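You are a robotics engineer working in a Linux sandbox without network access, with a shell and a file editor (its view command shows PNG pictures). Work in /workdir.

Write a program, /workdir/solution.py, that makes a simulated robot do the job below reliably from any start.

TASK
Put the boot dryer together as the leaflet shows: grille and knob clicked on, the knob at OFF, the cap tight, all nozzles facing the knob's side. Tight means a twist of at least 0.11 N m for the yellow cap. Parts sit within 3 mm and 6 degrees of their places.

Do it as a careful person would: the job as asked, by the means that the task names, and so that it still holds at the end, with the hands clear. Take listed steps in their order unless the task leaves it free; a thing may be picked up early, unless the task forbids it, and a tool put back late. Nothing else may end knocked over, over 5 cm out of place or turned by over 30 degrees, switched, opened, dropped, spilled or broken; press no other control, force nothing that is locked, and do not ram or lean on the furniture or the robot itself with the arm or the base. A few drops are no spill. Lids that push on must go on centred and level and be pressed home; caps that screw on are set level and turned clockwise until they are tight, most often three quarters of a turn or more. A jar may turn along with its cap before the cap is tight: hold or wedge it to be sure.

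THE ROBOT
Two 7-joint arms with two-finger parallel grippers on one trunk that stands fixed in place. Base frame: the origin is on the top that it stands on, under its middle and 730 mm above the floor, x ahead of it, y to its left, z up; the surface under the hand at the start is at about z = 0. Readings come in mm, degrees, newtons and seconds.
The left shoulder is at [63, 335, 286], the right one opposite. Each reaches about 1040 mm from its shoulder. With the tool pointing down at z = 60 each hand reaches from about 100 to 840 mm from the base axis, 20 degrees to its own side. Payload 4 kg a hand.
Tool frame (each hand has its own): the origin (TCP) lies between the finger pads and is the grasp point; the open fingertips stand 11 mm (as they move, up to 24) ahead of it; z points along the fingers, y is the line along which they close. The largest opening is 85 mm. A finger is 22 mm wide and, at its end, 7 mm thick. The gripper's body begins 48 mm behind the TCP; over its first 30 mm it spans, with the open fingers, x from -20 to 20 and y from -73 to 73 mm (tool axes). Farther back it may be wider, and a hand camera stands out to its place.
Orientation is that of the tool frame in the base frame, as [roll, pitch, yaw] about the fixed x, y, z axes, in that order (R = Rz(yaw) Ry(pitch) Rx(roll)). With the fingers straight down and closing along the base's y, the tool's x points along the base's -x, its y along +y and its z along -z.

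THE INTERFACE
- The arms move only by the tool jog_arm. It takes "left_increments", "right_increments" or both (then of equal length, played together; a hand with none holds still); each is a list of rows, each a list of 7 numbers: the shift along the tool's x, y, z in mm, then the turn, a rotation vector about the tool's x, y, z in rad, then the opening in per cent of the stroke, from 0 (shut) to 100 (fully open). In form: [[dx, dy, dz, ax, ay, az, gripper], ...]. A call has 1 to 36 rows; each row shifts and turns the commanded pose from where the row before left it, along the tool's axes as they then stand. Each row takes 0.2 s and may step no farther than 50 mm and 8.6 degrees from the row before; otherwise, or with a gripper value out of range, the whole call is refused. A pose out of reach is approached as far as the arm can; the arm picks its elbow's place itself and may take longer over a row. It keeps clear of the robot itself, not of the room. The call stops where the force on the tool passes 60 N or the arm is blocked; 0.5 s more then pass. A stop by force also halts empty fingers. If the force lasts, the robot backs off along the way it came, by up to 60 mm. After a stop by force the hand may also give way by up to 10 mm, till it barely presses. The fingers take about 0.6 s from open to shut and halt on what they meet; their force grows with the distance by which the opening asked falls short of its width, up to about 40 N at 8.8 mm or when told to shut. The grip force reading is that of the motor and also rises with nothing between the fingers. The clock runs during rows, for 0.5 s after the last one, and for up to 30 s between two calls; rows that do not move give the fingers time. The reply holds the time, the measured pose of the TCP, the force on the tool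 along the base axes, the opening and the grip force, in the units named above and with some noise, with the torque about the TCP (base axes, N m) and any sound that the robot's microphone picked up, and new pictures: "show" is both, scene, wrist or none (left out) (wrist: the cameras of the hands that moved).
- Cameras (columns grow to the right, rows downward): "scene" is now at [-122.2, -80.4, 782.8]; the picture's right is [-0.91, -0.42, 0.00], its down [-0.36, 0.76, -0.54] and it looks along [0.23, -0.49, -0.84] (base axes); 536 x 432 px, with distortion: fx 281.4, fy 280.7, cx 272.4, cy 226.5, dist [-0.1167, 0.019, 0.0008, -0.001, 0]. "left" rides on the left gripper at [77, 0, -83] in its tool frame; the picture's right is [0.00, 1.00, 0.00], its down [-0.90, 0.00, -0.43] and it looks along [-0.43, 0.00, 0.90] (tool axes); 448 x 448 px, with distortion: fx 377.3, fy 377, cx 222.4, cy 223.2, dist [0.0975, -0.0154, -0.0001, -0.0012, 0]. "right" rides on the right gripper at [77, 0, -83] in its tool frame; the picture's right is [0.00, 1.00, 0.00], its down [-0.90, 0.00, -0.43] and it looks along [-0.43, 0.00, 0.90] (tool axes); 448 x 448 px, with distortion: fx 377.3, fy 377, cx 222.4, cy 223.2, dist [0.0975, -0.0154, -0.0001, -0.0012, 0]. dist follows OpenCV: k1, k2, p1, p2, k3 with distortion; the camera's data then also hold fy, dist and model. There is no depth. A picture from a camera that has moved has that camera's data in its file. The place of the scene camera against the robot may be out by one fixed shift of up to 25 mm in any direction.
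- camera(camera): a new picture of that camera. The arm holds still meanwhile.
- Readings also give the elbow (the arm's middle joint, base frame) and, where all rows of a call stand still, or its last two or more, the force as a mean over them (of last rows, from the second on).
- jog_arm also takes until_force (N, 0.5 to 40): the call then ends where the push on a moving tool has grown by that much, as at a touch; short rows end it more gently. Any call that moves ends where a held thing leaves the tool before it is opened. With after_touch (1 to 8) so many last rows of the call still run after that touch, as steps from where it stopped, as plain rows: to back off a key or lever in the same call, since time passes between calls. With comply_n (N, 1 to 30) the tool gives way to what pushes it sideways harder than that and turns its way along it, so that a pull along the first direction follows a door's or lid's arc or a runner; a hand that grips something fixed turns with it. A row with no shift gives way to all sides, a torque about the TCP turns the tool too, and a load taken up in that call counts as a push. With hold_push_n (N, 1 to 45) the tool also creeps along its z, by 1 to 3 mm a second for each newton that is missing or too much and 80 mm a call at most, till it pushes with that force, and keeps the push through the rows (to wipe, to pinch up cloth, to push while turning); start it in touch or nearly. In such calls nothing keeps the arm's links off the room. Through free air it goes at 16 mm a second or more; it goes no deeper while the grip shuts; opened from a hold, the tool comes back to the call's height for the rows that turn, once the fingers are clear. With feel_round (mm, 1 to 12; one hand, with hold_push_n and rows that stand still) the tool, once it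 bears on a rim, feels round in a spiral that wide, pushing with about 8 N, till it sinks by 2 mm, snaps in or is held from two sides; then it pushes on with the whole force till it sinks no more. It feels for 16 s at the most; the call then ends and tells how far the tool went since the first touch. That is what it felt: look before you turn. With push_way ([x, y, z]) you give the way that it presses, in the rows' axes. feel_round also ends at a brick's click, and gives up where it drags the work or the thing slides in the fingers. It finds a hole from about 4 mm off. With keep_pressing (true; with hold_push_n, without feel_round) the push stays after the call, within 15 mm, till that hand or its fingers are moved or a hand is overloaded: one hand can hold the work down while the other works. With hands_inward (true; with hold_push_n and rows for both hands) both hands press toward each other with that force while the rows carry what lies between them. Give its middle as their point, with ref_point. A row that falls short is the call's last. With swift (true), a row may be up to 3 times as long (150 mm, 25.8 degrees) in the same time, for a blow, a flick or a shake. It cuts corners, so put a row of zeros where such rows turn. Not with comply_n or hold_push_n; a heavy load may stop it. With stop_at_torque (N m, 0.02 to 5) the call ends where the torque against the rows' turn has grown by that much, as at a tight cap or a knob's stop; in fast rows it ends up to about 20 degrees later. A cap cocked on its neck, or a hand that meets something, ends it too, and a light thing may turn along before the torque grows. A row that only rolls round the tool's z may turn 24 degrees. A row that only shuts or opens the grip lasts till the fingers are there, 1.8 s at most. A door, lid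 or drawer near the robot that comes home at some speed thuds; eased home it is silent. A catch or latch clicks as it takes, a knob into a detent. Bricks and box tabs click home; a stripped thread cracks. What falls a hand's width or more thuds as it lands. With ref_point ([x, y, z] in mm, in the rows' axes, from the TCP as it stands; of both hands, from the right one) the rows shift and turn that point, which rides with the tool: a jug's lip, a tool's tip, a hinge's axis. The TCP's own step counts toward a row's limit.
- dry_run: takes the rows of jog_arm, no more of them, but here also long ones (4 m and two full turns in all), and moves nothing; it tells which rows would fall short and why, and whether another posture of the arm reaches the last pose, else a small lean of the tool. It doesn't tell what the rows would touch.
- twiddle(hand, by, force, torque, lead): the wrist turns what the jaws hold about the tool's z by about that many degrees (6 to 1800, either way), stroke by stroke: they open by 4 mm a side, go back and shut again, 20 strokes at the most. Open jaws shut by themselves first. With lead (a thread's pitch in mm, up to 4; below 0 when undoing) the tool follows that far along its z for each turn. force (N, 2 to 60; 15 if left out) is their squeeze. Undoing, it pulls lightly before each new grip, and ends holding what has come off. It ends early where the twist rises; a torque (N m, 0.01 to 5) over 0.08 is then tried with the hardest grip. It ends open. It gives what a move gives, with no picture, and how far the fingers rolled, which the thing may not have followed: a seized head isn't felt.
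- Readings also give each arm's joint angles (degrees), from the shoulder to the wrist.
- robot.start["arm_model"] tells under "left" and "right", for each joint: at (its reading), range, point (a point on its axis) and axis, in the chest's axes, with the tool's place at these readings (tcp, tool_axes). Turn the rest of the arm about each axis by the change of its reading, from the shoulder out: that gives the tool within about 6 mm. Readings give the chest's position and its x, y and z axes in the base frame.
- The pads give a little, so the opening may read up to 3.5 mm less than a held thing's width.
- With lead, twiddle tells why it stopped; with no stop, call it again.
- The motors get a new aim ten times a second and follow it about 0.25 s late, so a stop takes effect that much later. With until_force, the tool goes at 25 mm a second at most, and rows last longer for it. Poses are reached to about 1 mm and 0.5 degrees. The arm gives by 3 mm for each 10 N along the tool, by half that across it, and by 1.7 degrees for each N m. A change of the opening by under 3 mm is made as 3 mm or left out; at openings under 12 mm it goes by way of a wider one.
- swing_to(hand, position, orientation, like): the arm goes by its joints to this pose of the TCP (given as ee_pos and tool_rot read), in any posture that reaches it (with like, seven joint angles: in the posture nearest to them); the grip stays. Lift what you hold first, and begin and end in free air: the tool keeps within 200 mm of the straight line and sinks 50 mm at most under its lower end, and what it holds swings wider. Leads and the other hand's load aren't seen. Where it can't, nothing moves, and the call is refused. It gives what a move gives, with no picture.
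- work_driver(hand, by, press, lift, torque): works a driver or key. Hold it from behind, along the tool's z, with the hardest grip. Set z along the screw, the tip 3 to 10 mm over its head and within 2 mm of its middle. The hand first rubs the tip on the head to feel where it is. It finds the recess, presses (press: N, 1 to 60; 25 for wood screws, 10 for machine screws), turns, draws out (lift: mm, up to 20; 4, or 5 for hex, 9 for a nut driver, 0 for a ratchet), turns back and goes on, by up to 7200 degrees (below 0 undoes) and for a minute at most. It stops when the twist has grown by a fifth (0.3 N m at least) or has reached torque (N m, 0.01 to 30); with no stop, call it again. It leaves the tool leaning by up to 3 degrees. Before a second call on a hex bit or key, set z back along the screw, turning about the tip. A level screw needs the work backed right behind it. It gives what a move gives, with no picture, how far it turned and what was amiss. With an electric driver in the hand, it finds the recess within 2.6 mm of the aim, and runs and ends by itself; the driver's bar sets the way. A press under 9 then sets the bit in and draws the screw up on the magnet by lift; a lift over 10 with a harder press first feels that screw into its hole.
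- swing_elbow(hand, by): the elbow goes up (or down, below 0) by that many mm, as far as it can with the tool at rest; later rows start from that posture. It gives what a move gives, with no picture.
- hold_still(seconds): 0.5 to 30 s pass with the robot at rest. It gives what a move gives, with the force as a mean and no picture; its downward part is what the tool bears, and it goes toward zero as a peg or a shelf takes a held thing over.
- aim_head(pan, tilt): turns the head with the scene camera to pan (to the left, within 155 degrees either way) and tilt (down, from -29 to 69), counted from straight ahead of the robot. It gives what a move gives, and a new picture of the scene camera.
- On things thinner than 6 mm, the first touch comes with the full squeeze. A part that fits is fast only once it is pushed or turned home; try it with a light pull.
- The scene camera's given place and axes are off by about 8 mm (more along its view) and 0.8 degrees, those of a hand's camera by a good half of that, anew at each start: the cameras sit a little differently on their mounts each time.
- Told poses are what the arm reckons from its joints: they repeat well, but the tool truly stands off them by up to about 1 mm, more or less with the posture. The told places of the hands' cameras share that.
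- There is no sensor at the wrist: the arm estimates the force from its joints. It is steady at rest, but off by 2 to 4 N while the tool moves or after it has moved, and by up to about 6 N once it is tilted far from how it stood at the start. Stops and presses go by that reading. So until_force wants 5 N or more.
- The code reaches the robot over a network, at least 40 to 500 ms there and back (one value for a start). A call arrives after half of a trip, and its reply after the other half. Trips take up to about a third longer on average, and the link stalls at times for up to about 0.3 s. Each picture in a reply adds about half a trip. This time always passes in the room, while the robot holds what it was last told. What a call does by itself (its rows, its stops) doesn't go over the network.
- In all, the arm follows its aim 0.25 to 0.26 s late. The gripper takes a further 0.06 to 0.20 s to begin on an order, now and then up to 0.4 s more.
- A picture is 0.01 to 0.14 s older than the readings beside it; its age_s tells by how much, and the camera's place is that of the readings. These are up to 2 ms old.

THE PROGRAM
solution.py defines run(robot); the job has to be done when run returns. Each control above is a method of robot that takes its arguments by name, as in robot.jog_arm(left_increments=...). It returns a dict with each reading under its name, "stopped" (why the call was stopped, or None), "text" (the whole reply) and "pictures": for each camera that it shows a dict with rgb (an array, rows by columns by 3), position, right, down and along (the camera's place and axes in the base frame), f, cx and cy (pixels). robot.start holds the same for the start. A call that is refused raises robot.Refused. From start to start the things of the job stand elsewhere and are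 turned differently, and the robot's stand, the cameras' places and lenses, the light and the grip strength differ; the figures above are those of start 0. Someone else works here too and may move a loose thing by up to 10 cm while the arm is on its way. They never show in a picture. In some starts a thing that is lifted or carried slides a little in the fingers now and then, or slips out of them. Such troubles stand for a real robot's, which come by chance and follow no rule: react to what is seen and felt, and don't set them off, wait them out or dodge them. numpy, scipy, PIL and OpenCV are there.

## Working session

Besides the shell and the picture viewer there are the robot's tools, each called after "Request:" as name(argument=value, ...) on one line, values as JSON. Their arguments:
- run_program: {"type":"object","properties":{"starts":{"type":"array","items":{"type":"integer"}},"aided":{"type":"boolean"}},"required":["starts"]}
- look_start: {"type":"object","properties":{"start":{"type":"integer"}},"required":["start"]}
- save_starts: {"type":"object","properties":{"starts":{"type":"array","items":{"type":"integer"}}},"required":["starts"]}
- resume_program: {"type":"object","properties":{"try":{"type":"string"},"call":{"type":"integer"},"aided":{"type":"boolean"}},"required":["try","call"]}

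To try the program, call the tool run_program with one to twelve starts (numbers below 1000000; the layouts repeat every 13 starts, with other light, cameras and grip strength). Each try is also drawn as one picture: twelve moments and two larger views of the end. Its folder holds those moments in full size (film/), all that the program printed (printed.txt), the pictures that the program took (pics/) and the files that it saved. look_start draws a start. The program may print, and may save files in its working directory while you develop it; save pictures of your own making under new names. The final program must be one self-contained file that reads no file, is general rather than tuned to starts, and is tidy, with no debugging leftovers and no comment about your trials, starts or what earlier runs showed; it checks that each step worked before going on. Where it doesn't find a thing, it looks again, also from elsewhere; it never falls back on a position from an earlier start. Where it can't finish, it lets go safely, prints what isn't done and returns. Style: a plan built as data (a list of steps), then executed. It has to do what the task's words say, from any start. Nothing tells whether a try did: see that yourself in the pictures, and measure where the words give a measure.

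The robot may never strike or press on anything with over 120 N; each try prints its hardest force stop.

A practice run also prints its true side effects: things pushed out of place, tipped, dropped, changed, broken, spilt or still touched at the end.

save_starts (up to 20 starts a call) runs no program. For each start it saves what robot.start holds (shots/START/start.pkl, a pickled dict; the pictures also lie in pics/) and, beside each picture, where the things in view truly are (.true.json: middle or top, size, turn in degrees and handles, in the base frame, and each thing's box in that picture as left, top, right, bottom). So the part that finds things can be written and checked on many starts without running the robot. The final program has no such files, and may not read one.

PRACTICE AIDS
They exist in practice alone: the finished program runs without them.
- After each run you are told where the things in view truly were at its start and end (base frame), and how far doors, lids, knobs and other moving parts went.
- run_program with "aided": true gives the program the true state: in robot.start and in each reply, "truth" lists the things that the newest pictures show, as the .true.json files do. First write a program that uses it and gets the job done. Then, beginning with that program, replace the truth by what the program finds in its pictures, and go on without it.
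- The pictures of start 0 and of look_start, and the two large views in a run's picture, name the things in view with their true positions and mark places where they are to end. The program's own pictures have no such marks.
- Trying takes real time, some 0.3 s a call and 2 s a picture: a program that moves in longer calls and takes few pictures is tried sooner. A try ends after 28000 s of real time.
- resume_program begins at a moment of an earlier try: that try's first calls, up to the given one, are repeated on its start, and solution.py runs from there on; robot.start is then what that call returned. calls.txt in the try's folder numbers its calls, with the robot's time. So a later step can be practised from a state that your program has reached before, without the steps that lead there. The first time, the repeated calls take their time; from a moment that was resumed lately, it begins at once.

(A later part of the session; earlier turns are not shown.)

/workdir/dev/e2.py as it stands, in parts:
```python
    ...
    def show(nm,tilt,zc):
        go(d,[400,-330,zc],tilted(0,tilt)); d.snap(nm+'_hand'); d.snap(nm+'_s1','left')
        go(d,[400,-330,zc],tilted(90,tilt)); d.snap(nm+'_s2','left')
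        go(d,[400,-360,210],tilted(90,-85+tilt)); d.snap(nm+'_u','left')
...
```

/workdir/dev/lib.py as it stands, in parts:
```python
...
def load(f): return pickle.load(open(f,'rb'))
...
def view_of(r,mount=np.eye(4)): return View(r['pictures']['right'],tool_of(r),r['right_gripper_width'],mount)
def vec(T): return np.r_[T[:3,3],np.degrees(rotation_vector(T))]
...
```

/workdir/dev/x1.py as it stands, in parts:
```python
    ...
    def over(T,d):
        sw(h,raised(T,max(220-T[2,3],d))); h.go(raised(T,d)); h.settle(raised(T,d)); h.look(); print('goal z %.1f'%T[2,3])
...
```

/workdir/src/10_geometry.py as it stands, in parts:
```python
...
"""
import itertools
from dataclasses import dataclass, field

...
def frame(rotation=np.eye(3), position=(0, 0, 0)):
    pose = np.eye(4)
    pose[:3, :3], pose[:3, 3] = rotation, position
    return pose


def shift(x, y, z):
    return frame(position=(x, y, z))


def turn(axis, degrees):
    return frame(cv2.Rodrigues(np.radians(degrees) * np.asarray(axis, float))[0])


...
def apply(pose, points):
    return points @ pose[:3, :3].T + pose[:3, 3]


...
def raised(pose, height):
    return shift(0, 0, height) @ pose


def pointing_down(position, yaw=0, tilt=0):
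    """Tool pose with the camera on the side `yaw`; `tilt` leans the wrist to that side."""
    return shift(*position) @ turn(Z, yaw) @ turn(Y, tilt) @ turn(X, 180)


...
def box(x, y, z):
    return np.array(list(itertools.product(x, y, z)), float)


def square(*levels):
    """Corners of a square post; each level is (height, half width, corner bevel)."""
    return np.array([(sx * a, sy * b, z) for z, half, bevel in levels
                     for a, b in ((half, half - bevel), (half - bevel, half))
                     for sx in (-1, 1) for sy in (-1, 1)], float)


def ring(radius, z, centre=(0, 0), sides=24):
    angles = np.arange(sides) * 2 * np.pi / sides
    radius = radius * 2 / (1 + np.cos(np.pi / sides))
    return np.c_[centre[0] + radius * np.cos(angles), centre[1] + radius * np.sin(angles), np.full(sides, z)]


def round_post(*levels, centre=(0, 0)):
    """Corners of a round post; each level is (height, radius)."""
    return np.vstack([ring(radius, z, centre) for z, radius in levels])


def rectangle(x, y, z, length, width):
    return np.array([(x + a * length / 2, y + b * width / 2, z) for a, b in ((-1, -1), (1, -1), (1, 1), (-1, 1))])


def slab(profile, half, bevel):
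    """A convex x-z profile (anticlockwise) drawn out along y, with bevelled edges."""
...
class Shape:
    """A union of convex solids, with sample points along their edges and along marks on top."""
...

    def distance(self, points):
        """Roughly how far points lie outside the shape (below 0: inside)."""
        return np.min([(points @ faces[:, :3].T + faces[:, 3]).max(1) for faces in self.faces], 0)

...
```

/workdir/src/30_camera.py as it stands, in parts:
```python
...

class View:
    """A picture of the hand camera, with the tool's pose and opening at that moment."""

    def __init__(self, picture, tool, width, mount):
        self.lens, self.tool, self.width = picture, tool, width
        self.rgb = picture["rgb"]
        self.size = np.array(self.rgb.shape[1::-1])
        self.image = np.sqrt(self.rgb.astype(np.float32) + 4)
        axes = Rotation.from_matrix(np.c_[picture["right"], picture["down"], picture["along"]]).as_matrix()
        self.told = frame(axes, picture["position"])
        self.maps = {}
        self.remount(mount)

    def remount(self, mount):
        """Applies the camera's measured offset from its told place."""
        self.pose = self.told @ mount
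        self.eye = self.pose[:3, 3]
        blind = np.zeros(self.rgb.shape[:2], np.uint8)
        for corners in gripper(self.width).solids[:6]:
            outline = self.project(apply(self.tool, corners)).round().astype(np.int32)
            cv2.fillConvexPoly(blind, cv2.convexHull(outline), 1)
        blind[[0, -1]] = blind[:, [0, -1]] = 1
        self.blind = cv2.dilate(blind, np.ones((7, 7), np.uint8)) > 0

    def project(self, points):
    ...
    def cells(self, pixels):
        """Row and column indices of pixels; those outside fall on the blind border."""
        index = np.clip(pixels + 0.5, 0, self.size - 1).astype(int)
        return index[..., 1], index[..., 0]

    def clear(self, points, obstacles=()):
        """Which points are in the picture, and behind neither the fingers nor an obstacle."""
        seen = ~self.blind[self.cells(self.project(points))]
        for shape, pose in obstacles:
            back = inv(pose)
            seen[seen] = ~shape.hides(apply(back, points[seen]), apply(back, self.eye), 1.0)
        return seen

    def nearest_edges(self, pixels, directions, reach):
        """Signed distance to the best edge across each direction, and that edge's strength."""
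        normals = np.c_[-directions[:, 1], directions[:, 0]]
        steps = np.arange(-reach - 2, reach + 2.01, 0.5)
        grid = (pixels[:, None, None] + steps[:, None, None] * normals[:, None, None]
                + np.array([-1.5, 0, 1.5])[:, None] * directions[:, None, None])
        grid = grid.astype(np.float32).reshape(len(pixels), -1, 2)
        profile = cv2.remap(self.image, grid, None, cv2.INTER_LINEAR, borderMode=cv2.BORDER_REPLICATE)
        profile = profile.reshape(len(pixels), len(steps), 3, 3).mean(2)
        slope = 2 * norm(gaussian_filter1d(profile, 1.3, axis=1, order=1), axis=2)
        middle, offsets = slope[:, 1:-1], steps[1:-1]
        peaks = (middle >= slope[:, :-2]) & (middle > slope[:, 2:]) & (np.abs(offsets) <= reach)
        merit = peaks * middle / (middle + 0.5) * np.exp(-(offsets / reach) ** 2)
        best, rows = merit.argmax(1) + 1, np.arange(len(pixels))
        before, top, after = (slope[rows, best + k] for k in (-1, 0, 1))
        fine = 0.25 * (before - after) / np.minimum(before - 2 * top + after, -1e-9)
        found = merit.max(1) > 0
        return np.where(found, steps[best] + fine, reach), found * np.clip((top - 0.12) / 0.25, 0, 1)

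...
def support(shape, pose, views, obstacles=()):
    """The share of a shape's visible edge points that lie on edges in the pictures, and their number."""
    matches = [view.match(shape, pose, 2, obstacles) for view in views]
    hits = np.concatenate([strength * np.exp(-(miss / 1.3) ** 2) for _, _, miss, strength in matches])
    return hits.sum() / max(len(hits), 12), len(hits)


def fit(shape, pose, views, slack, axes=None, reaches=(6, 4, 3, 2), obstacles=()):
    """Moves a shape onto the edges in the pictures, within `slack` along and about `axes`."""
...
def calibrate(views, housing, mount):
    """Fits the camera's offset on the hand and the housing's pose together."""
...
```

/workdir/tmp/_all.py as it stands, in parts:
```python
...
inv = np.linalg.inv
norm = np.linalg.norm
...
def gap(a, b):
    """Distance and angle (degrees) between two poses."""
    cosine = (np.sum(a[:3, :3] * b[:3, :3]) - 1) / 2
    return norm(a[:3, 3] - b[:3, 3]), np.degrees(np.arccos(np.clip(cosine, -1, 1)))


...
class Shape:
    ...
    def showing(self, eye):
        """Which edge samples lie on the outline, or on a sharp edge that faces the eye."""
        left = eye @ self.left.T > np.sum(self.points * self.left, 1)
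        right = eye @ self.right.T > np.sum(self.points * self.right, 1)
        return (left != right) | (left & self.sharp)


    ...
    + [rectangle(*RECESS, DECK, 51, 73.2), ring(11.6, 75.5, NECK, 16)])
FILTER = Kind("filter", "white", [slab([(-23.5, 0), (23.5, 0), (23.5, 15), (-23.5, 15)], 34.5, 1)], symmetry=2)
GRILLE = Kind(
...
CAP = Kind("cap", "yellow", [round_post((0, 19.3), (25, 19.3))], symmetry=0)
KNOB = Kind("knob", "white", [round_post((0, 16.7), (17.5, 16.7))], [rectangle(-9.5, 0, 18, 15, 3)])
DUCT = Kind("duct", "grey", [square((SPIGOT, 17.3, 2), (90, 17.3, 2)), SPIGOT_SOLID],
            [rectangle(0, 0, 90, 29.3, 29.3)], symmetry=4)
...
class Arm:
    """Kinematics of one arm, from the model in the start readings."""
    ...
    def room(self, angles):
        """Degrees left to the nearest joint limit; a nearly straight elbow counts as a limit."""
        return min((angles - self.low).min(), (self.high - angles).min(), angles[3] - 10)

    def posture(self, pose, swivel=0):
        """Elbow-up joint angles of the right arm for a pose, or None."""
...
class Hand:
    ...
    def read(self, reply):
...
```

View /workdir/tmp/m.png

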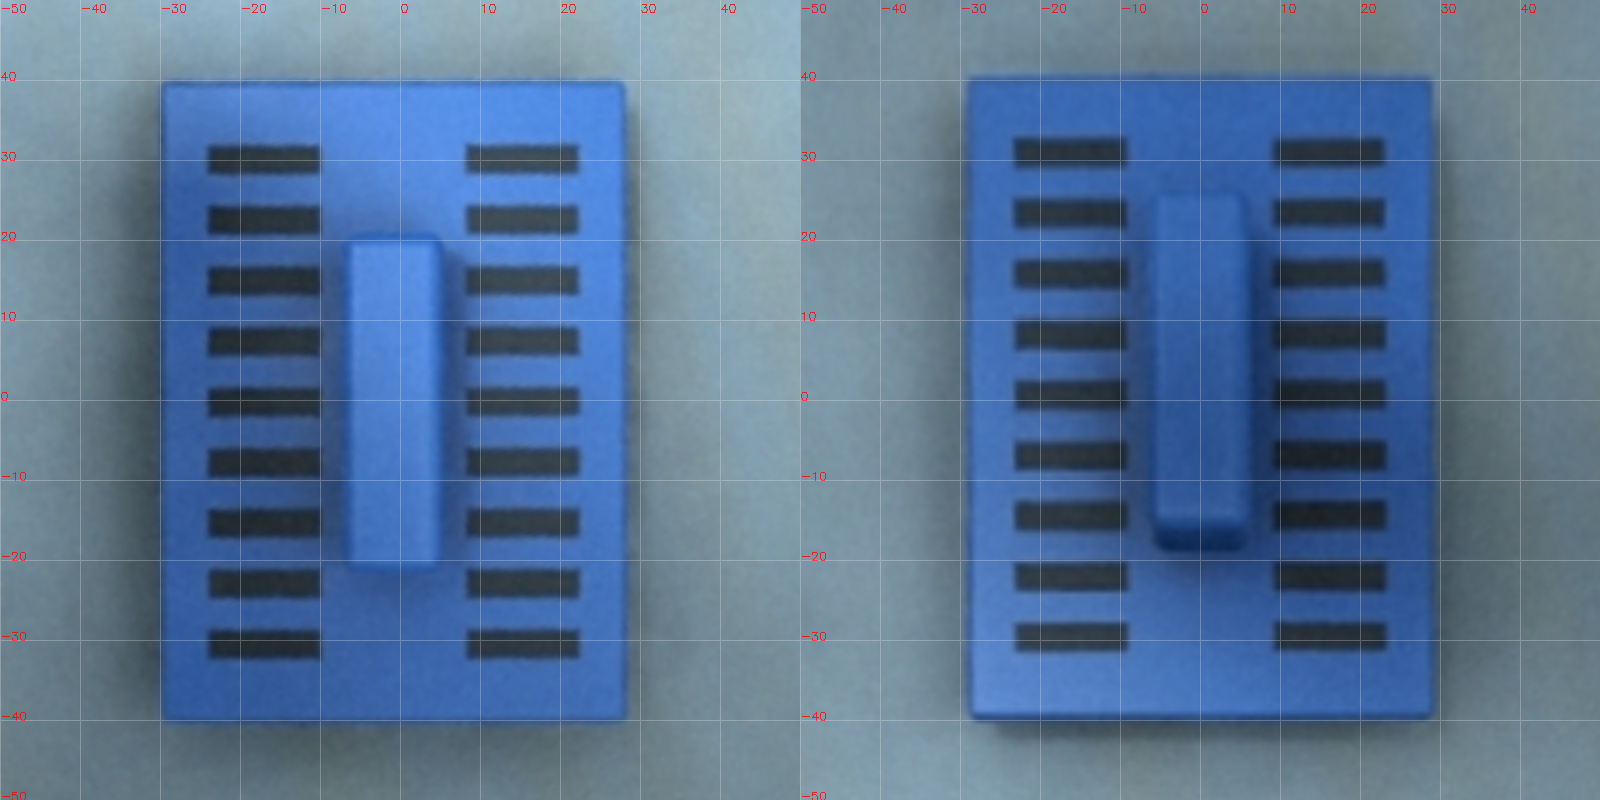

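```bash
cd /workdir && cat > src/20_kit.py <<'E'


# ---------------------------------------------------------------- the kit
# A part's frame has its origin in the middle of its foot, z up and x toward the knob's side.

DECK = 64
SPIGOT = 20
IN_HOLDER = 6
SOCKETS = [(-45, y) for y in (-125, -45, 45, 125)]
RECESS, NECK, SHAFT = (38, -90), (38, 15), (38, 105)
SPIGOT_SOLID = square((0, 11.8, 0), (4.3, 14.25, 0), (SPIGOT + 3, 14.25, 0))


@dataclass(eq=False)
class Kind:
    """A sort of thing.

    holds: (point, closing axis, width, cost) for each place where it may be gripped.
    sides: directions that may point down when it has fallen over.
    symmetry: how many turns about z look alike; `reversible` if it has no top and bottom.
    """
    name: str
    colour: str
    solids: list
    marks: list = field(default_factory=list)
    holds: list = field(default_factory=list)
    sides: list = field(default_factory=list)
    symmetry: int = 1
    reversible: bool = False
    spigot: bool = False

    def __post_init__(self):
        self.shape = Shape(self.solids, self.marks, 5)
        self.rough = Shape(self.solids, self.marks, 14)
        self.alike = spins(self.symmetry)
        if self.reversible:
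            flip = shift(0, 0, 2 * self.shape.centre[2]) @ turn(Y, 180)
            self.alike += [spin @ flip for spin in self.alike]
        self.upright = shift(0, 0, IN_HOLDER * self.spigot) @ shift(*-self.shape.centre[:2], 0)
        self.fallen = [self.shape.resting(side) for side in self.sides]


HOUSING = Kind(
    "housing", "dark",
    [np.vstack([ring(15, z, (x, y), 16) for x in (-70, 70) for y in (-145, 145) for z in (0, DECK)]),
     round_post((DECK - 2, 15.2), (75.5, 15.2), centre=NECK)],
    [rectangle(x, y, DECK, 29.3, 29.3) for x, y in SOCKETS]
    + [rectangle(*RECESS, DECK, 51, 73.2), ring(11.6, 75.5, NECK, 16)])
FILTER = Kind(
    "filter", "pale", [slab([(-23.5, 0), (23.5, 0), (23.5, 15), (-23.5, 15)], 34.5, 1)],
    holds=[((0, 0, 18), X, 47, 0), ((0, 0, 18), Y, 69, 3)], sides=[X, Y], symmetry=2, reversible=True)
GRILLE = Kind(
    "grille", "blue",
    [box((-29.2, 29.2), (-40.2, 40.2), (4.5, 7.2)), box((-24.5, 24.5), (-35.5, 35.5), (0, 6)),
     slab([(-6, 4.6), (6, 4.6), (6, 23), (-6, 23)], 20, 2.3)],
    [rectangle(x, 7.55 * row, 7.3, 14, 3.5) for x in (-16, 16) for row in range(-4, 5, 2)],
    holds=[((0, 0, 21), X, 12, 0), ((0, 0, 6), X, 58, 4), ((0, 25, 6), X, 58, 4), ((0, -25, 6), X, 58, 4)],
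    sides=[Z, (0.55, 0, 0.83), (0, 0.6, 0.8)], symmetry=2)
CAPSULE = Kind(
    "capsule", "green", [round_post((0, 9), (2, 11), (40, 11), (42, 9))],
    holds=[((0, 0, 38), Y, 22, 0), ((0, 0, 30), Y, 22, 0.5)], sides=[X], symmetry=24, reversible=True)
CAP = Kind(
    "cap", "yellow", [round_post((0, 19.3), (25, 19.3))],
    holds=[((0, 0, 16), Y, 38.5, 0)], sides=[X, Z], symmetry=24)
KNOB = Kind(
    "knob", "pale", [round_post((0, 16.7), (17.5, 16.7))], [rectangle(-9.5, 0, 18, 15, 3)],
    holds=[((0, 0, 14), spin[:3, 0], 33.5, 0) for spin in spins(24)[:12]],
    sides=[Z] + [spin[:3, 0] for spin in spins(8)])
DUCT = Kind(
    "duct", "pale", [square((SPIGOT, 17.4, 1.8), (90, 17.4, 1.8)), SPIGOT_SOLID], [rectangle(0, 0, 90, 29, 29)],
    holds=[((0, 0, 72), Y, 35, 0), ((0, 0, 55), Y, 35, 1)], sides=[X, Z], symmetry=4, spigot=True)
SHOE = Kind(
    "shoe nozzle", "blue",
    [slab([(-17, 20.7), (17, 20.7), (17, 101), (12.5, 105.5), (4.5, 103.5), (-17, 50.5)], 16.7, 2.2), SPIGOT_SOLID],
    holds=[((3, 0, 74), Y, 33.6, 0), ((0, 0, 55), Y, 33.6, 1), ((0, 0, 40), X, 33.6, 2)],
    sides=[Y, -Y, X, -X, (-0.93, 0, 0.38)], spigot=True)
BOOT = Kind(
    "boot nozzle", "orange",
    [slab([(-17, 21.3), (17, 21.3), (17, 66), (-17, 66)], 16.7, 2.2),
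     slab([(-17, 57), (17, 57), (59.7, 81), (61.5, 93), (54, 100.5), (-8, 86.5), (-17, 71)], 16.7, 2.2),
     SPIGOT_SOLID],
    holds=[((7, 0, 72), Y, 33.6, 0), ((0, 0, 55), Y, 33.6, 1), ((0, 0, 39), X, 33.6, 2)],
    sides=[Y, -Y, -X, (0.86, 0, -0.51), (-0.22, 0, 0.98)], spigot=True)
HOLDER = Shape([box((-40, 40), (-38, 38), (-IN_HOLDER, SPIGOT))], spacing=14)


# ---------------------------------------------------------------- the gripper

def fingertip(width):
    """How far the fingertips stand ahead of the TCP at an opening."""
    return 57 * np.sqrt(1 - ((width / 2 - 5) / 57) ** 2) - 32.8


@functools.lru_cache(maxsize=None)
def gripper(width):
    """The hand with its fingers, camera and wrist as a shape in the tool frame."""
    inner, tip = width / 2, fingertip(width)
    finger = [box((-11, 11), (inner, inner + 6), (tip - 38, tip)),
              box((-11, 11), (inner + 1, inner + 12), (tip - 40, tip - 12)),
              np.array([(x, y, z) for x in (-19, 19) for y, z in (
                  (inner + 1, tip - 41), (inner + 15, tip - 37), (inner + 31, tip - 50),
                  (min(inner + 42, 73), -75), (10, -75))])]
    return Shape(finger + [corners * (1, -1, 1) for corners in finger]
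                 + [box((-20, 20), (-36, 36), (-85, -50)), round_post((-85, 38), (-140, 47), (-340, 47)),
                    box((35, 102), (-16, 16), (-125, -84)), box((30, 85), (-48, 48), (-185, -135))], spacing=7)
E
python3 - <<'E'
import re
p='/workdir/src/10_geometry.py'; s=open(p).read()
s=s.replace("import itertools\n","import functools\nimport itertools\n")
s=s.replace('''def pointing_down(''','''def spins(count):
    return [turn(Z, 360 * index / count) for index in range(count)]


def pointing_down(''')
s=s.replace('''    def distance(self, points):''','''    def resting(self, side):
        """The pose in which the shape lies over the origin on the face that looks toward `side`."""
        normals = ConvexHull(self.corners).equations[:, :3]
        down = normals[np.argmax(normals @ side)]
        rotation = Rotation.align_vectors([-Z, X], [down, Z + 0.01 * X], [1e6, 1])[0].as_matrix()
        pose = frame(rotation) @ shift(*-self.centre)
        return raised(pose, -apply(pose, self.corners)[:, 2].min())

    def distance(self, points):''')
open(p,'w').write(s)
p='/workdir/src/30_camera.py'; s=open(p).read()
s=s.replace("gripper(self.width)","gripper(round(self.width))")
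open(p,'w').write(s)
E
cat >> dev/lib.py <<'E'
NAMES={'fan housing':HOUSING,'white filter':FILTER,'blue grille':GRILLE,'green scent capsule':CAPSULE,'yellow cap':CAP,'timer knob':KNOB,'air duct':DUCT,'blue shoe nozzle':SHOE,'orange boot nozzle':BOOT}
def tthings(r):
    t=r.get('truth') or []; return t['things'] if isinstance(t,dict) else t
def tpose(t):
    k=NAMES[t['name']]; c=t['centre']
    return shift(c[0],c[1],t['foot_top_z'][0])@turn(Z,t['yaw']-90)@shift(-22.3*(k is BOOT),0,0)
def surveys():
    for f in sorted(glob.glob('/workdir/runs/01[23]_start*/rec.pkl'),key=lambda f:int(f.split('start')[1].split('/')[0])):
        st,log=load(f); P=[r for n,k,r in log if isinstance(r,dict) and r.get('pictures')]
        seen={(t['name'],*t['centre']):(NAMES[t['name']],tpose(t)) for r in P for t in tthings(r) if t['name'] in NAMES}
        yield int(f.split('start')[1].split('/')[0]),st,[view_of(r) for r in P],list(seen.values())
E
cat > tmp/a.py <<'E'
exec(open('/workdir/dev/lib.py').read())
for k in NAMES.values(): print(k.name,len(k.shape.points),len(k.rough.points),len(k.shape.skin),len(k.rough.skin),[np.round(vec(f)[2:],0).tolist() for f in k.fallen][:5])
print(len(gripper(50).skin))
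C={}
for s,st,V,seen in surveys():
    H=[p for k,p in seen if k is HOUSING][0]; H,M=calibrate([V[i] for i in(1,2,5,6,7)],H,np.eye(4))
    for v in V:
        v.remount(M); hsv=cv2.cvtColor(cv2.GaussianBlur(v.rgb,(0,0),1).astype(np.float32)/255,cv2.COLOR_RGB2HSV)
        def add(n,pts,obst=()):
            pts=pts[v.clear(pts,obst)]
            if len(pts): C.setdefault(n,[]).append(hsv[v.cells(v.project(pts))])
        for k,p in seen:
            c=k.shape.centre; pts=c+.6*(k.rough.skin-c); pts=pts[k.shape.distance(pts)<-2]
            add(k.name,apply(p,pts),[(k2.shape,p2) for k2,p2 in seen if p2 is not p])
            if k is DUCT: add('wood',apply(p,np.array([[0,28,20],[0,-28,20],[28,0,20.]])),[(k2.shape,p2) for k2,p2 in seen])
        add('table',np.array([(x,y,0) for x in(340,440) for y in range(-640,-480,10)],float),[(k2.shape,p2) for k2,p2 in seen])
for n,c in C.items():
    c=np.vstack(c); print('%-12s'%n,len(c),'H',np.percentile(c[:,0],[2,10,50,90,98]).round(),'S',np.percentile(c[:,1],[2,10,50,90,98]),'V',np.percentile(c[:,2],[2,10,50,90,98]))
E
python3 tmp/a.py
```

```text
housing 894 370 3146 500 []
filter 224 96 210 54 [[23.0, 0.0, 90.0, 0.0], [35.0, -70.0, 69.0, -69.0]]
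grille 316 142 351 76 [[23.0, 180.0, 0.0, 0.0], [21.0, 0.0, 148.0, 0.0], [29.0, -108.0, 106.0, -34.0]]
capsule 336 216 154 111 [[11.0, -6.0, 90.0, -6.0]]
cap 168 96 170 66 [[19.0, -6.0, 90.0, -6.0], [25.0, 180.0, 0.0, 0.0]]
knob 152 76 114 66 [[18.0, 180.0, 0.0, 0.0], [17.0, 6.0, 90.0, 6.0], [17.0, -30.0, 86.0, -29.0], [17.0, -64.0, 72.0, -63.0], [17.0, -106.0, 36.0, -105.0]]
duct 252 96 288 80 [[17.0, 0.0, 90.0, 0.0], [90.0, 180.0, 0.0, 0.0]]
shoe nozzle 324 148 316 101 [[17.0, -70.0, 69.0, -69.0], [17.0, 70.0, 69.0, 69.0], [17.0, 0.0, 90.0, 0.0], [17.0, 127.0, 0.0, 127.0], [35.0, 149.0, 0.0, 101.0]]
boot nozzle 396 174 475 154 [[17.0, -70.0, 69.0, -69.0], [17.0, 70.0, 69.0, 69.0], [17.0, 127.0, 0.0, 127.0], [10.0, 0.0, 60.0, 0.0], [86.0, 179.0, 0.0, 20.0]]
1886
housing      31887 H [  0.  30. 207. 300. 336.] S [0.01 0.02 0.04 0.12 0.18] V [0.09 0.25 0.4  0.55 0.61]
duct         10339 H [ 15.  28.  45.  83. 180.] S [0.02 0.04 0.11 0.2  0.31] V [0.11 0.17 0.48 0.71 0.88]
wood         306 H [29. 31. 36. 39. 42.] S [0.3  0.35 0.4  0.44 0.47] V [0.33 0.37 0.52 0.72 0.82]
filter       1312 H [  0.   0.  55. 190. 350.] S [0.   0.   0.05 0.1  0.12] V [0.71 0.75 0.9  1.   1.  ]
grille       1038 H [214. 215. 217. 220. 221.] S [0.51 0.52 0.55 0.61 0.69] V [0.43 0.53 0.72 0.92 1.  ]
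table        1582 H [  0.  24. 120. 234. 300.] S [0.01 0.02 0.04 0.08 0.13] V [0.47 0.53 0.71 0.9  0.97]
boot nozzle  4428 H [20. 21. 23. 28. 30.] S [0.53 0.6  0.73 0.8  0.83] V [0.41 0.55 0.84 1.   1.  ]
capsule      4131 H [110. 113. 120. 126. 132.] S [0.32 0.36 0.42 0.47 0.49] V [0.32 0.41 0.66 0.89 0.99]
cap          2252 H [47. 48. 55. 60. 63.] S [0.2  0.29 0.54 0.7  0.74] V [0.51 0.78 0.94 1.   1.  ]
shoe nozzle  3940 H [214. 215. 219. 227. 240.] S [0.21 0.35 0.51 0.62 0.65] V [0.23 0.33 0.55 0.84 0.96]
knob         1553 H [  0.   0.  40. 200. 333.] S [0.   0.   0.05 0.13 0.32] V [0.59 0.74 0.92 1.   1.  ]
```

```bash
cd /workdir && cat > tmp/a.py <<'E'
exec(open('/workdir/dev/lib.py').read())
for f in sorted(glob.glob('/workdir/runs/01[23]_start*/rec.pkl'),key=lambda f:int(f.split('start')[1].split('/')[0])):
    st,log=load(f); P=[r for n,k,r in log if isinstance(r,dict) and r.get('pictures')]
    T={(t['name'],*t['centre']):t for r in P+[st] for t in tthings(r)}
    oth=[t for t in T.values() if t['name'] not in NAMES]
    if f.endswith('13/rec.pkl') or f.endswith('20/rec.pkl'):
        for t in oth: print('   ',t['name'],t['centre'],t['size'],t['yaw'],t['foot_top_z'])
    A=Arm(st,'right'); H=[tpose(t) for t in T.values() if t['name']=='fan housing'][0]
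    out=[]
    for p,z in((NECK,95),(SHAFT,94)):
        c=apply(H,np.array([*p,z]))
        for tilt in range(0,40,5):
            az=np.degrees(np.arctan2(c[1]+330,c[0]-60)); q=A.posture(pointing_down(c,az,tilt))
            if q is not None and A.room(q)>1: out.append((tilt,round(q[3],1),round(q[5]))); break
    print(f[-16:-8],out)
print(A.shoulder,A.upper,A.fore,A.hand)
for y in(-930,-720,-510,-300,-100): print(A.posture(pointing_down((280,y,345),0,-20)))
E
python3 tmp/a.py
```

```text
    duct holder [244.0, -930.0, 13.0] [210.0, 150.0, 26.0] 88.0 [0.0, 26.0]
    red side board [390.0, 70.0, 43.0] [280.0, 9.0, 70.0] 90.0 [8.0, 78.0]
    red side board [336.0, 70.0, 43.0] [280.0, 9.0, 70.0] 90.0 [8.0, 78.0]
    divider [282.0, 70.0, 43.0] [160.0, 9.0, 70.0] 90.0 [8.0, 78.0]
    nozzle holder [178.0, -202.0, 13.0] [250.0, 80.0, 26.0] 85.0 [0.0, 26.0]
    end board [174.0, 70.0, 103.0] [160.0, 12.0, 189.0] 90.0 [8.0, 197.0]
    divider [228.0, 70.0, 43.0] [160.0, 9.0, 70.0] 90.0 [8.0, 78.0]
    end board [120.0, 70.0, 103.0] [160.0, 12.0, 189.0] 90.0 [8.0, 197.0]
    leaflet [-84.0, -789.0, 133.0] [420.0, 193.0, 265.0] 76.0 [0.0, 265.0]
_start13 [(0, np.float64(130.2), 29), (0, np.float64(144.0), 22)]
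_start14 [(0, np.float64(138.7), 25), (5, np.float64(141.3), 28)]
_start15 [(0, np.float64(130.7), 29), (0, np.float64(140.3), 24)]
_start16 [(0, np.float64(125.6), 31), (0, np.float64(133.8), 27)]
_start17 [(0, np.float64(131.0), 29), (0, np.float64(143.4), 23)]
_start18 [(0, np.float64(127.4), 30), (0, np.float64(139.8), 24)]
_start19 [(0, np.float64(127.7), 30), (0, np.float64(140.5), 24)]
    red side board [390.0, 170.0, 43.0] [280.0, 9.0, 70.0] 90.0 [8.0, 78.0]
    red side board [336.0, 170.0, 43.0] [280.0, 9.0, 70.0] 90.0 [8.0, 78.0]
    divider [282.0, 170.0, 43.0] [160.0, 9.0, 70.0] 90.0 [8.0, 78.0]
    duct holder [231.0, -782.0, 13.0] [210.0, 150.0, 26.0] 102.0 [0.0, 26.0]
    nozzle holder [171.0, -144.0, 13.0] [250.0, 80.0, 26.0] 93.0 [0.0, 26.0]
    divider [228.0, 170.0, 43.0] [160.0, 9.0, 70.0] 90.0 [8.0, 78.0]
    end board [174.0, 170.0, 103.0] [160.0, 12.0, 189.0] 90.0 [8.0, 197.0]
    board stand [255.0, 170.0, 16.0] [160.0, 310.0, 32.0] 90.0 [0.0, 32.0]
    end board [120.0, 170.0, 103.0] [160.0, 12.0, 189.0] 90.0 [8.0, 197.0]
    leaflet [-74.0, -719.0, 133.0] [420.0, 193.0, 265.0] 90.0 [0.0, 265.0]
_start20 [(0, np.float64(138.3), 25), (0, np.float64(143.0), 23)]
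_start21 [(0, np.float64(135.8), 26), (0, np.float64(142.0), 23)]
_start22 [(0, np.float64(133.8), 27), (5, np.float64(142.0), 28)]
_start23 [(0, np.float64(133.1), 28), (5, np.float64(141.6), 28)]
_start24 [(0, np.float64(142.0), 23), (10, np.float64(140.4), 33)]
_start25 [(0, np.float64(128.8), 30), (0, np.float64(141.9), 23)]
[  59.97 -330.02  285.7 ] 420.7868584450955 314.3861719828301 309.50008077544663
[-79.33  45.8    0.    33.8  -19.76  96.17  76.48]
[-73.85  13.42   0.    87.45 -19.95  74.31  78.51]
[-57.96 -13.11   0.   114.08 -18.08  69.09  63.01]
[ 14.07 -27.68   0.   121.79   5.2   66.53 -15.3 ]
[ 63.32  -6.85   0.   109.27  19.06  69.38 -68.77]
```

```bash
cd /workdir
python3 - <<'E'
p='/workdir/src/30_camera.py'; s=open(p).read()
s=s.replace('''class View:
''','''COLOURS = {  # lowest and highest hue, saturation and brightness
    "blue": ((203, 0.33, 0), (245, 1, 1)), "orange": ((10, 0.52, 0), (35, 1, 1)),
    "yellow": ((44, 0.18, 0), (75, 1, 1)), "green": ((90, 0.25, 0), (160, 1, 1)),
    "white": ((0, 0, 0.3), (360, 0.33, 1)), "grey": ((0, 0, 0), (360, 0.33, 1)),
    "dark": ((0, 0, 0), (360, 0.4, 0.68))}
DIRECTIONS = 8


class View:
''')
s=s.replace('''        axes = Rotation.from_matrix(np.c_[picture''','''        self.hsv = cv2.cvtColor(cv2.GaussianBlur(self.rgb, (0, 0), 1).astype(np.float32) / 255, cv2.COLOR_RGB2HSV)
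        axes = Rotation.from_matrix(np.c_[picture''')
s=s.replace('''    def nearest_edges(''','''    def coloured(self, points, colour):
        """Which points are in the picture, and which of those have the colour."""
        cells = self.cells(self.project(points))
        low, high = COLOURS[colour]
        seen = ~self.blind[cells]
        return seen, seen & np.all((self.hsv[cells] >= low) & (self.hsv[cells] <= high), -1)

    def edge_maps(self, radius):
        """For each direction, a map of how near (within `radius` pixels) an edge runs that way."""
        if radius not in self.maps:
            smooth = cv2.GaussianBlur(self.image, (0, 0), 0.9)
            dx, dy = (cv2.Sobel(smooth, cv2.CV_32F, *order, scale=1 / 8) for order in ((1, 0), (0, 1)))
            strength = np.clip((np.sqrt((dx * dx + dy * dy).sum(2)) - 0.1) / 0.2, 0, 1)
            across = 0.5 * np.arctan2(2 * (dx * dy).sum(2), (dx * dx - dy * dy).sum(2))
            disc = cv2.getStructuringElement(cv2.MORPH_ELLIPSE, (2 * radius - 1,) * 2)
            maps = (strength * np.sin(across - np.pi * index / DIRECTIONS) ** 12 for index in range(DIRECTIONS))
            self.maps[radius] = np.array([
                cv2.GaussianBlur(cv2.dilate(cv2.blur(layer, (2, 2)), disc), (0, 0), radius / 2) for layer in maps])
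        return self.maps[radius]

    def nearest_edges(''')
open(p,'w').write(s)
p='/workdir/src/20_kit.py'; s=open(p).read()
s=s.replace('"filter", "pale"','"filter", "white"').replace('"knob", "pale"','"knob", "white"').replace('"duct", "pale"','"duct", "grey"')
s=s.replace('''        self.upright = shift(0, 0, IN_HOLDER * self.spigot) @ shift(*-self.shape.centre[:2], 0)
''','''        core = self.shape.centre + 0.6 * (self.rough.skin - self.shape.centre)
        core = core[self.shape.distance(core) < -1]
        self.core = core[np.linspace(0, len(core) - 1, 8).astype(int)]
        self.upright = shift(0, 0, IN_HOLDER * self.spigot)
''')
s=s.replace('''    spigot: bool = False
''','''    spigot: bool = False
    pointer: bool = False
''')
s=s.replace('''[rectangle(-9.5, 0, 18, 15, 3)],
    holds=[((0, 0, 14), spin[:3, 0], 33.5, 0) for spin in spins(24)[:12]],
    sides=[Z] + [spin[:3, 0] for spin in spins(8)])''','''
    holds=[((0, 0, 14), Y, 33.5, 0)], sides=[X, Z], symmetry=24, pointer=True)''').replace("(17.5, 16.7))], \n","(17.5, 16.7))],\n")
open(p,'w').write(s)
E
cat > src/40_find.py <<'E'


# ---------------------------------------------------------------- finding things

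ON_SURFACE = (4, 4, 0.7, 0, 0, 6)
ANY_WAY = (4, 4, 4, 6, 6, 6)
IN_FINGERS = (3, 0.4, 3, 0.4, 4, 0.4)
SURE = 0.45


def colour_share(kind, poses, views):
    """For each pose, the share of the part's core that shows its colour."""
    points = np.einsum("nij,mj->nmi", poses[:, :3, :3], kind.core) + poses[:, None, :3, 3]
    seen, right = np.sum([view.coloured(points, kind.colour) for view in views], axis=(0, 3))
    return right / np.maximum(seen, 5)


def edge_share(shape, poses, views, tolerance):
    """For each pose, the share of the shape's edges that have a like edge within `tolerance` mm."""
    rotations, places = poses[:, :3, :3], poses[:, :3, 3]
    hits, counts = np.zeros((2, len(poses)))
    for view in views:
        centres = rotations @ shape.centre + places
        near = np.flatnonzero(np.abs(view.project(centres) - view.size / 2).max(1) < 0.55 * view.size[0])
        if not len(near):
            continue
        radius = tolerance * view.lens["f"] / np.median(norm(centres[near] - view.eye, axis=1))
        owner, sample = np.nonzero(shape.showing(np.einsum("nji,nj->ni", rotations[near], view.eye - places[near])))
        owner = near[owner]
        points = np.einsum("nij,nj->ni", rotations[owner], shape.points[sample]) + places[owner]
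        pixels = view.project(points)
        ahead = view.project(points + np.einsum("nij,nj->ni", rotations[owner], shape.tangents[sample])) - pixels
        direction = np.round(np.arctan2(ahead[:, 1], ahead[:, 0]) * DIRECTIONS / np.pi).astype(int) % DIRECTIONS
        cells = view.cells(pixels)
        seen = ~view.blind[cells]
        hits += np.bincount(owner, seen * view.edge_maps(max(2, round(radius)))[(direction, *cells)], len(poses))
        counts += np.bincount(owner, seen, len(poses))
    return hits / (counts + 6)


def likely_poses(kind, poses, views, tolerance, count):
    """The few distinct poses, out of many, that agree best with the pictures."""
    scores = np.zeros(len(poses))
    for chunk in np.array_split(np.arange(len(poses)), len(poses) // 4000 + 1):
        colour = colour_share(kind, poses[chunk], views)
        chunk, colour = chunk[colour > 0.5], colour[colour > 0.5]
        scores[chunk] = np.sqrt(colour) * edge_share(kind.rough, poses[chunk], views, tolerance)
    order = np.argsort(-scores)[:min(4000, np.sum(scores > 0.2))]
    corners = kind.shape.corners[[0, len(kind.shape.corners) // 2, -1]]
    places = np.einsum("nij,mj->nmi", poses[order, :3, :3], corners) + poses[order, None, :3, 3]
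    chosen = []
    while len(order) and len(chosen) < count:
        chosen.append(poses[order[0]])
        apart = norm(places - places[0], axis=2).max(1) > 3 * tolerance
        order, places = order[apart], places[apart]
    return chosen


def belief(kind, pose, views, obstacles=()):
    """How well the pictures bear out that the part is there, from 0 to 1."""
    points = apply(pose, kind.core)
    shown = np.array([np.array(view.coloured(points, kind.colour)) & view.clear(points, obstacles) for view in views])
    seen, right = shown.sum(axis=(0, 2))
    return support(kind.shape, pose, views, obstacles)[0] * min(1, (right + 1) / (0.7 * seen + 1))


def placements(kind, rests, spots):
    """Poses for every way of resting, every distinct heading and every spot."""
    stances = []
    for rest in rests:
        period = 360 / kind.symmetry if abs(rest[2, 2]) > 0.99 else 360
        step = min(period, max(10, 400 / kind.shape.radius)) if kind.shape.radius < 100 else 4
        stances += [turn(Z, yaw) @ rest for yaw in np.linspace(0, period, round(period / step), endpoint=False)]
    poses = np.tile(np.array(stances), (len(spots), 1, 1, 1))
    poses[:, :, :3, 3] += spots[:, None]
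    return poses.reshape(-1, 4, 4)


def grid(x, y, step):
    return box(np.arange(x[0], x[1] + 1, step), np.arange(y[0], y[1] + 1, step), [0])


def aim_pointer(pose, views):
    """The knob's pose turned so that its red mark lies toward -x; None if the mark doesn't show."""
    bearings = np.radians(np.arange(0, 360, 2))
    rays = np.c_[np.cos(bearings), np.sin(bearings), 0 * bearings]
    points = apply(pose, np.arange(6, 14.1, 1)[:, None, None] * rays + 18 * Z)
    redness = np.zeros(len(bearings))
    for view in views:
        if apply(inv(pose), view.eye)[2] > 40:
            red, green, blue = cv2.remap(view.image, view.project(points).astype(np.float32), None,
                                         cv2.INTER_LINEAR).transpose(2, 0, 1)
            redness += np.clip(2 * red / (green + blue) - 1.12, 0, 1).mean(0) / len(views)
    if redness.max() < 0.04:
        return None
    x, y, _ = (redness * (rays @ rays[redness.argmax()] > 0.8)) @ rays
    return pose @ turn(Z, np.degrees(np.arctan2(-y, -x)))
E
cat > tmp/a.py <<'E'
exec(open('/workdir/dev/lib.py').read())
import time
CNT={FILTER:1,GRILLE:1,CAPSULE:1,CAP:1,KNOB:1,DUCT:6,SHOE:2,BOOT:2}
for s,st,V,seen in surveys():
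    if s%2!=int(sys.argv[1]): continue
    t=time.process_time()
    Ht=[p for k,p in seen if k is HOUSING][0]
    c=likely_poses(HOUSING,placements(HOUSING,[np.eye(4)],grid((80,460),(-1060,40),10)),V[:5],8,6)
    c=[fit(HOUSING.shape,p,V[:5],(15,15,5,0,0,6),reaches=(10,8,6,4,3)) for p in c]; b=[belief(HOUSING,p,V[:5]) for p in c]; H=c[int(np.argmax(b))]
    e0=vec(inv(Ht)@H)
    H=raised(H,-H[2,3]); CV=[V[i] for i in(1,2,5,6,7)]; H,M=calibrate(CV,H,np.eye(4)); H,M=calibrate(CV,H,M)
    for v in V: v.remount(M)
    print(s,'H',np.array(b),e0[[0,1,2,5]],vec(inv(Ht)@H)[[0,1,2,5]],'%.2f'%belief(HOUSING,H,CV),'t %.1f'%(time.process_time()-t))
    spots=grid((80,460),(-1060,40),5); spots=spots[HOUSING.shape.distance(apply(inv(H),spots+10*Z))>10]
    line=''
    for k,n in CNT.items():
        t=time.process_time()
        c=likely_poses(k,placements(k,[k.upright],spots),V[:5],4,4*n+4)
        R=[]
        for p in c:
            ob=[(HOUSING.rough,H)]+[(HOLDER,p)]*k.spigot
            p=fit(k.shape,p,V[:5],ON_SURFACE,obstacles=ob); R.append((belief(k,p,V[:5],ob),p))
        R.sort(key=lambda r:-r[0]); K=[]
        for b,p in R:
            if all(norm(apply(p,k.shape.centre)-apply(q,k.shape.centre))>30 for _,q in K): K.append((b,p))
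        err=[]
        for b,p in K[:n]:
            if k.pointer: p=aim_pointer(p,V[:5])
            al=k.alike if not k.pointer else [np.eye(4)]
            g=min((gap(p,q@a) for kk,q in seen if kk is k for a in al),key=sum); err.append(g)
        err=np.max(err,0)
        line+=' %s %.2f/%.2f e%.1f,%.0f (%.0fs)'%(k.name[:4],K[n-1][0] if len(K)>=n else 0,K[n][0] if len(K)>n else 0,*err,time.process_time()-t)
    print('   ',line,flush=True)
E
cat > dev/par.sh <<'E'
#!/bin/bash
# runs a script twice (arg 0 / 1) in parallel
export OMP_NUM_THREADS=1 OPENBLAS_NUM_THREADS=1
python3 $1 0 $2 > /workdir/tmp/o0.txt 2>&1 & sleep 0.7; python3 $1 1 $2 > /workdir/tmp/o1.txt 2>&1; wait; cat /workdir/tmp/o0.txt /workdir/tmp/o1.txt
E
chmod +x dev/par.sh; dev/par.sh tmp/a.py
```

```text
/workdir/tmp/_all.py:568: RuntimeWarning: invalid value encountered in divide
  redness += np.clip(2 * red / (green + blue) - 1.12, 0, 1).mean(0) / len(views)
14 H [0.59 0.36 0.36 0.37 0.21 0.24] [-1.79 -5.24 -1.11 -0.15] [-0.61 -0.6   0.62  0.01] 0.84 t 27.4
     filt 0.81/0.50 e0.6,0 (4s) gril 0.86/0.00 e3.8,0 (1s) caps 0.85/0.00 e1.0,4 (0s) cap 0.88/0.00 e0.9,5 (0s) knob 0.91/0.46 e1.4,nan (0s) duct 0.89/0.55 e0.9,0 (3s) shoe 0.87/0.55 e1.9,2 (2s) boot 0.83/0.34 e1.7,0 (2s)
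16 H [0.77 0.34 0.77 0.27 0.28 0.19] [-0.23  2.53 -4.48  0.24] [ 0.37  0.4  -0.83  0.28] 0.82 t 25.1
     filt 0.91/0.64 e1.1,1 (4s) gril 0.65/0.00 e2.8,0 (1s) caps 0.92/0.00 e1.1,5 (0s) cap 0.88/0.35 e1.2,6 (0s) knob 0.79/0.52 e1.2,nan (0s) duct 0.80/0.49 e2.2,1 (3s) shoe 0.78/0.60 e2.0,1 (2s) boot 0.81/0.59 e1.9,0 (2s)
18 H [0.8  0.46 0.8  0.29 0.31 0.32] [ -1.69  -3.47 -10.4   -0.41] [ 0.1  -1.03 -0.63 -0.42] 0.88 t 14.8
     filt 0.82/0.71 e2.0,1 (4s) gril 0.87/0.00 e2.8,0 (1s) caps 0.97/0.00 e1.7,1 (0s) cap 0.90/0.00 e2.1,6 (0s) knob 0.83/0.45 e1.1,nan (0s) duct 0.89/0.48 e1.8,1 (3s) shoe 0.86/0.57 e2.2,1 (2s) boot 0.84/0.00 e2.1,0 (2s)
20 H [0.68 0.68 0.46 0.32 0.29 0.23] [-5.82  3.18  2.02  0.55] [-0.26  0.49  0.92  0.4 ] 0.83 t 16.3
     filt 0.72/0.43 e1.3,1 (4s) gril 0.81/0.00 e2.0,0 (1s) caps 0.90/0.00 e1.6,1 (0s) cap 0.87/0.00 e1.9,0 (0s) knob 0.81/0.50 e0.9,nan (0s) duct 0.83/0.22 e1.7,1 (3s) shoe 0.86/0.60 e1.4,1 (2s) boot 0.84/0.00 e2.2,1 (2s)
22 H [0.69 0.69 0.26 0.25 0.34 0.14] [ 2.26 -1.51 -0.76  0.45] [-0.77  0.39  0.75  0.4 ] 0.82 t 30.7
     filt 0.79/0.49 e0.8,1 (4s) gril 0.86/0.00 e3.7,0 (1s) caps 0.84/0.00 e2.1,3 (0s) cap 0.83/0.00 e0.8,1 (0s) knob 0.81/0.55 e1.3,nan (0s) duct 0.89/0.51 e1.5,1 (3s) shoe 0.89/0.51 e1.8,1 (2s) boot 0.75/0.65 e1.6,0 (2s)
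24 H [0.7  0.46 0.7  0.39 0.26 0.37] [ 2.83  5.26 -5.74  0.13] [ 0.83  0.21 -0.33  0.05] 0.86 t 13.9
     filt 0.82/0.53 e1.2,0 (4s) gril 0.88/0.00 e2.4,1 (1s) caps 0.90/0.00 e1.1,2 (0s) cap 0.97/0.00 e0.5,7 (0s) knob 0.86/0.54 e0.6,nan (0s) duct 0.92/0.45 e1.5,0 (3s) shoe 0.80/0.65 e1.4,2 (2s) boot 0.84/0.42 e0.9,0 (2s)
/workdir/tmp/_all.py:568: RuntimeWarning: invalid value encountered in divide
  redness += np.clip(2 * red / (green + blue) - 1.12, 0, 1).mean(0) / len(views)
13 H [0.83 0.29 0.39 0.39 0.27 0.25] [-8.05 -5.08 -1.82  0.35] [-0.16 -1.71 -1.69  0.25] 0.89 t 30.7
     filt 0.77/0.42 e1.5,2 (4s) gril 0.89/0.00 e1.2,0 (1s) caps 0.83/0.00 e2.5,0 (0s) cap 0.82/0.00 e3.3,4 (0s) knob 0.77/0.64 e2.1,nan (0s) duct 0.90/0.58 e2.7,0 (3s) shoe 0.79/0.56 e1.6,3 (2s) boot 0.85/0.62 e2.8,0 (2s)
15 H [0.69 0.38 0.37 0.41 0.41 0.31] [ 5.38 -3.31 -7.67 -0.15] [ 0.04 -0.41  0.67 -0.25] 0.81 t 31.7
     filt 0.79/0.43 e0.8,0 (4s) gril 0.85/0.00 e2.4,0 (1s) caps 0.87/0.00 e1.2,6 (0s) cap 0.95/0.00 e1.0,5 (0s) knob 0.81/0.51 e0.7,nan (0s) duct 0.87/0.44 e0.7,1 (3s) shoe 0.88/0.58 e0.8,1 (2s) boot 0.76/0.55 e1.5,1 (2s)
17 H [0.76 0.34 0.76 0.4  0.25 0.32] [-1.93 -2.32  2.68 -0.08] [-0.45  0.22  1.51 -0.13] 0.90 t 10.9
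     filt 0.88/0.79 e1.0,1 (4s) gril 0.85/0.00 e3.7,0 (1s) caps 0.87/0.00 e2.3,1 (0s) cap 0.87/0.00 e2.8,1 (0s) knob 0.78/0.52 e2.0,nan (0s) duct 0.88/0.48 e1.7,0 (3s) shoe 0.84/0.53 e1.4,1 (2s) boot 0.83/0.00 e2.8,1 (2s)
19 H [0.79 0.4  0.28 0.37 0.44 0.27] [ 1.87  4.26  3.11 -0.37] [-0.03  0.23 -0.48 -0.4 ] 0.88 t 19.1
     filt 0.89/0.66 e0.9,0 (4s) gril 0.86/0.00 e2.0,0 (1s) caps 0.93/0.00 e1.0,6 (0s) cap 0.89/0.00 e0.8,1 (0s) knob 0.86/0.58 e1.4,nan (0s) duct 0.91/0.50 e0.9,0 (3s) shoe 0.83/0.51 e1.7,2 (2s) boot 0.87/0.54 e1.8,0 (2s)
21 H [0.71 0.66 0.24 0.34 0.45 0.25] [ 1.4   5.54 -5.76 -0.22] [-0.47  0.19  0.51 -0.03] 0.90 t 24.9
     filt 0.71/0.52 e0.5,1 (4s) gril 0.72/0.00 e1.7,0 (1s) caps 0.92/0.00 e1.0,7 (0s) cap 0.92/0.00 e1.1,3 (0s) knob 0.83/0.55 e1.2,nan (0s) duct 0.91/0.40 e1.3,1 (3s) shoe 0.59/0.00 e606.6,74 (2s) boot 0.81/0.00 e1.3,1 (2s)
23 H [0.76 0.26 0.34 0.42 0.3  0.31] [-2.36 -3.92  3.58 -0.01] [0.35 0.22 1.42 0.03] 0.88 t 22.3
     filt 0.73/0.66 e1.3,1 (4s) gril 0.85/0.00 e4.8,0 (1s) caps 0.87/0.00 e1.8,1 (0s) cap 0.91/0.00 e1.9,2 (0s) knob 0.91/0.54 e0.8,nan (0s) duct 0.86/0.52 e2.3,1 (3s) shoe 0.82/0.53 e1.3,2 (2s) boot 0.80/0.30 e1.5,0 (2s)
25 H [0.7  0.33 0.39 0.31 0.27 0.2 ] [-0.65  0.12 -6.42  0.55] [-0.07 -0.9   0.16  0.56] 0.82 t 32.4
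     filt 0.73/0.38 e1.5,0 (4s) gril 0.86/0.00 e3.5,0 (1s) caps 0.85/0.00 e0.9,3 (0s) cap 0.87/0.00 e0.9,2 (0s) knob 0.83/0.50 e0.7,nan (0s) duct 0.79/0.54 e1.4,1 (3s) shoe 0.86/0.50 e1.3,2 (2s) boot 0.72/0.47 e0.8,0 (2s)
```

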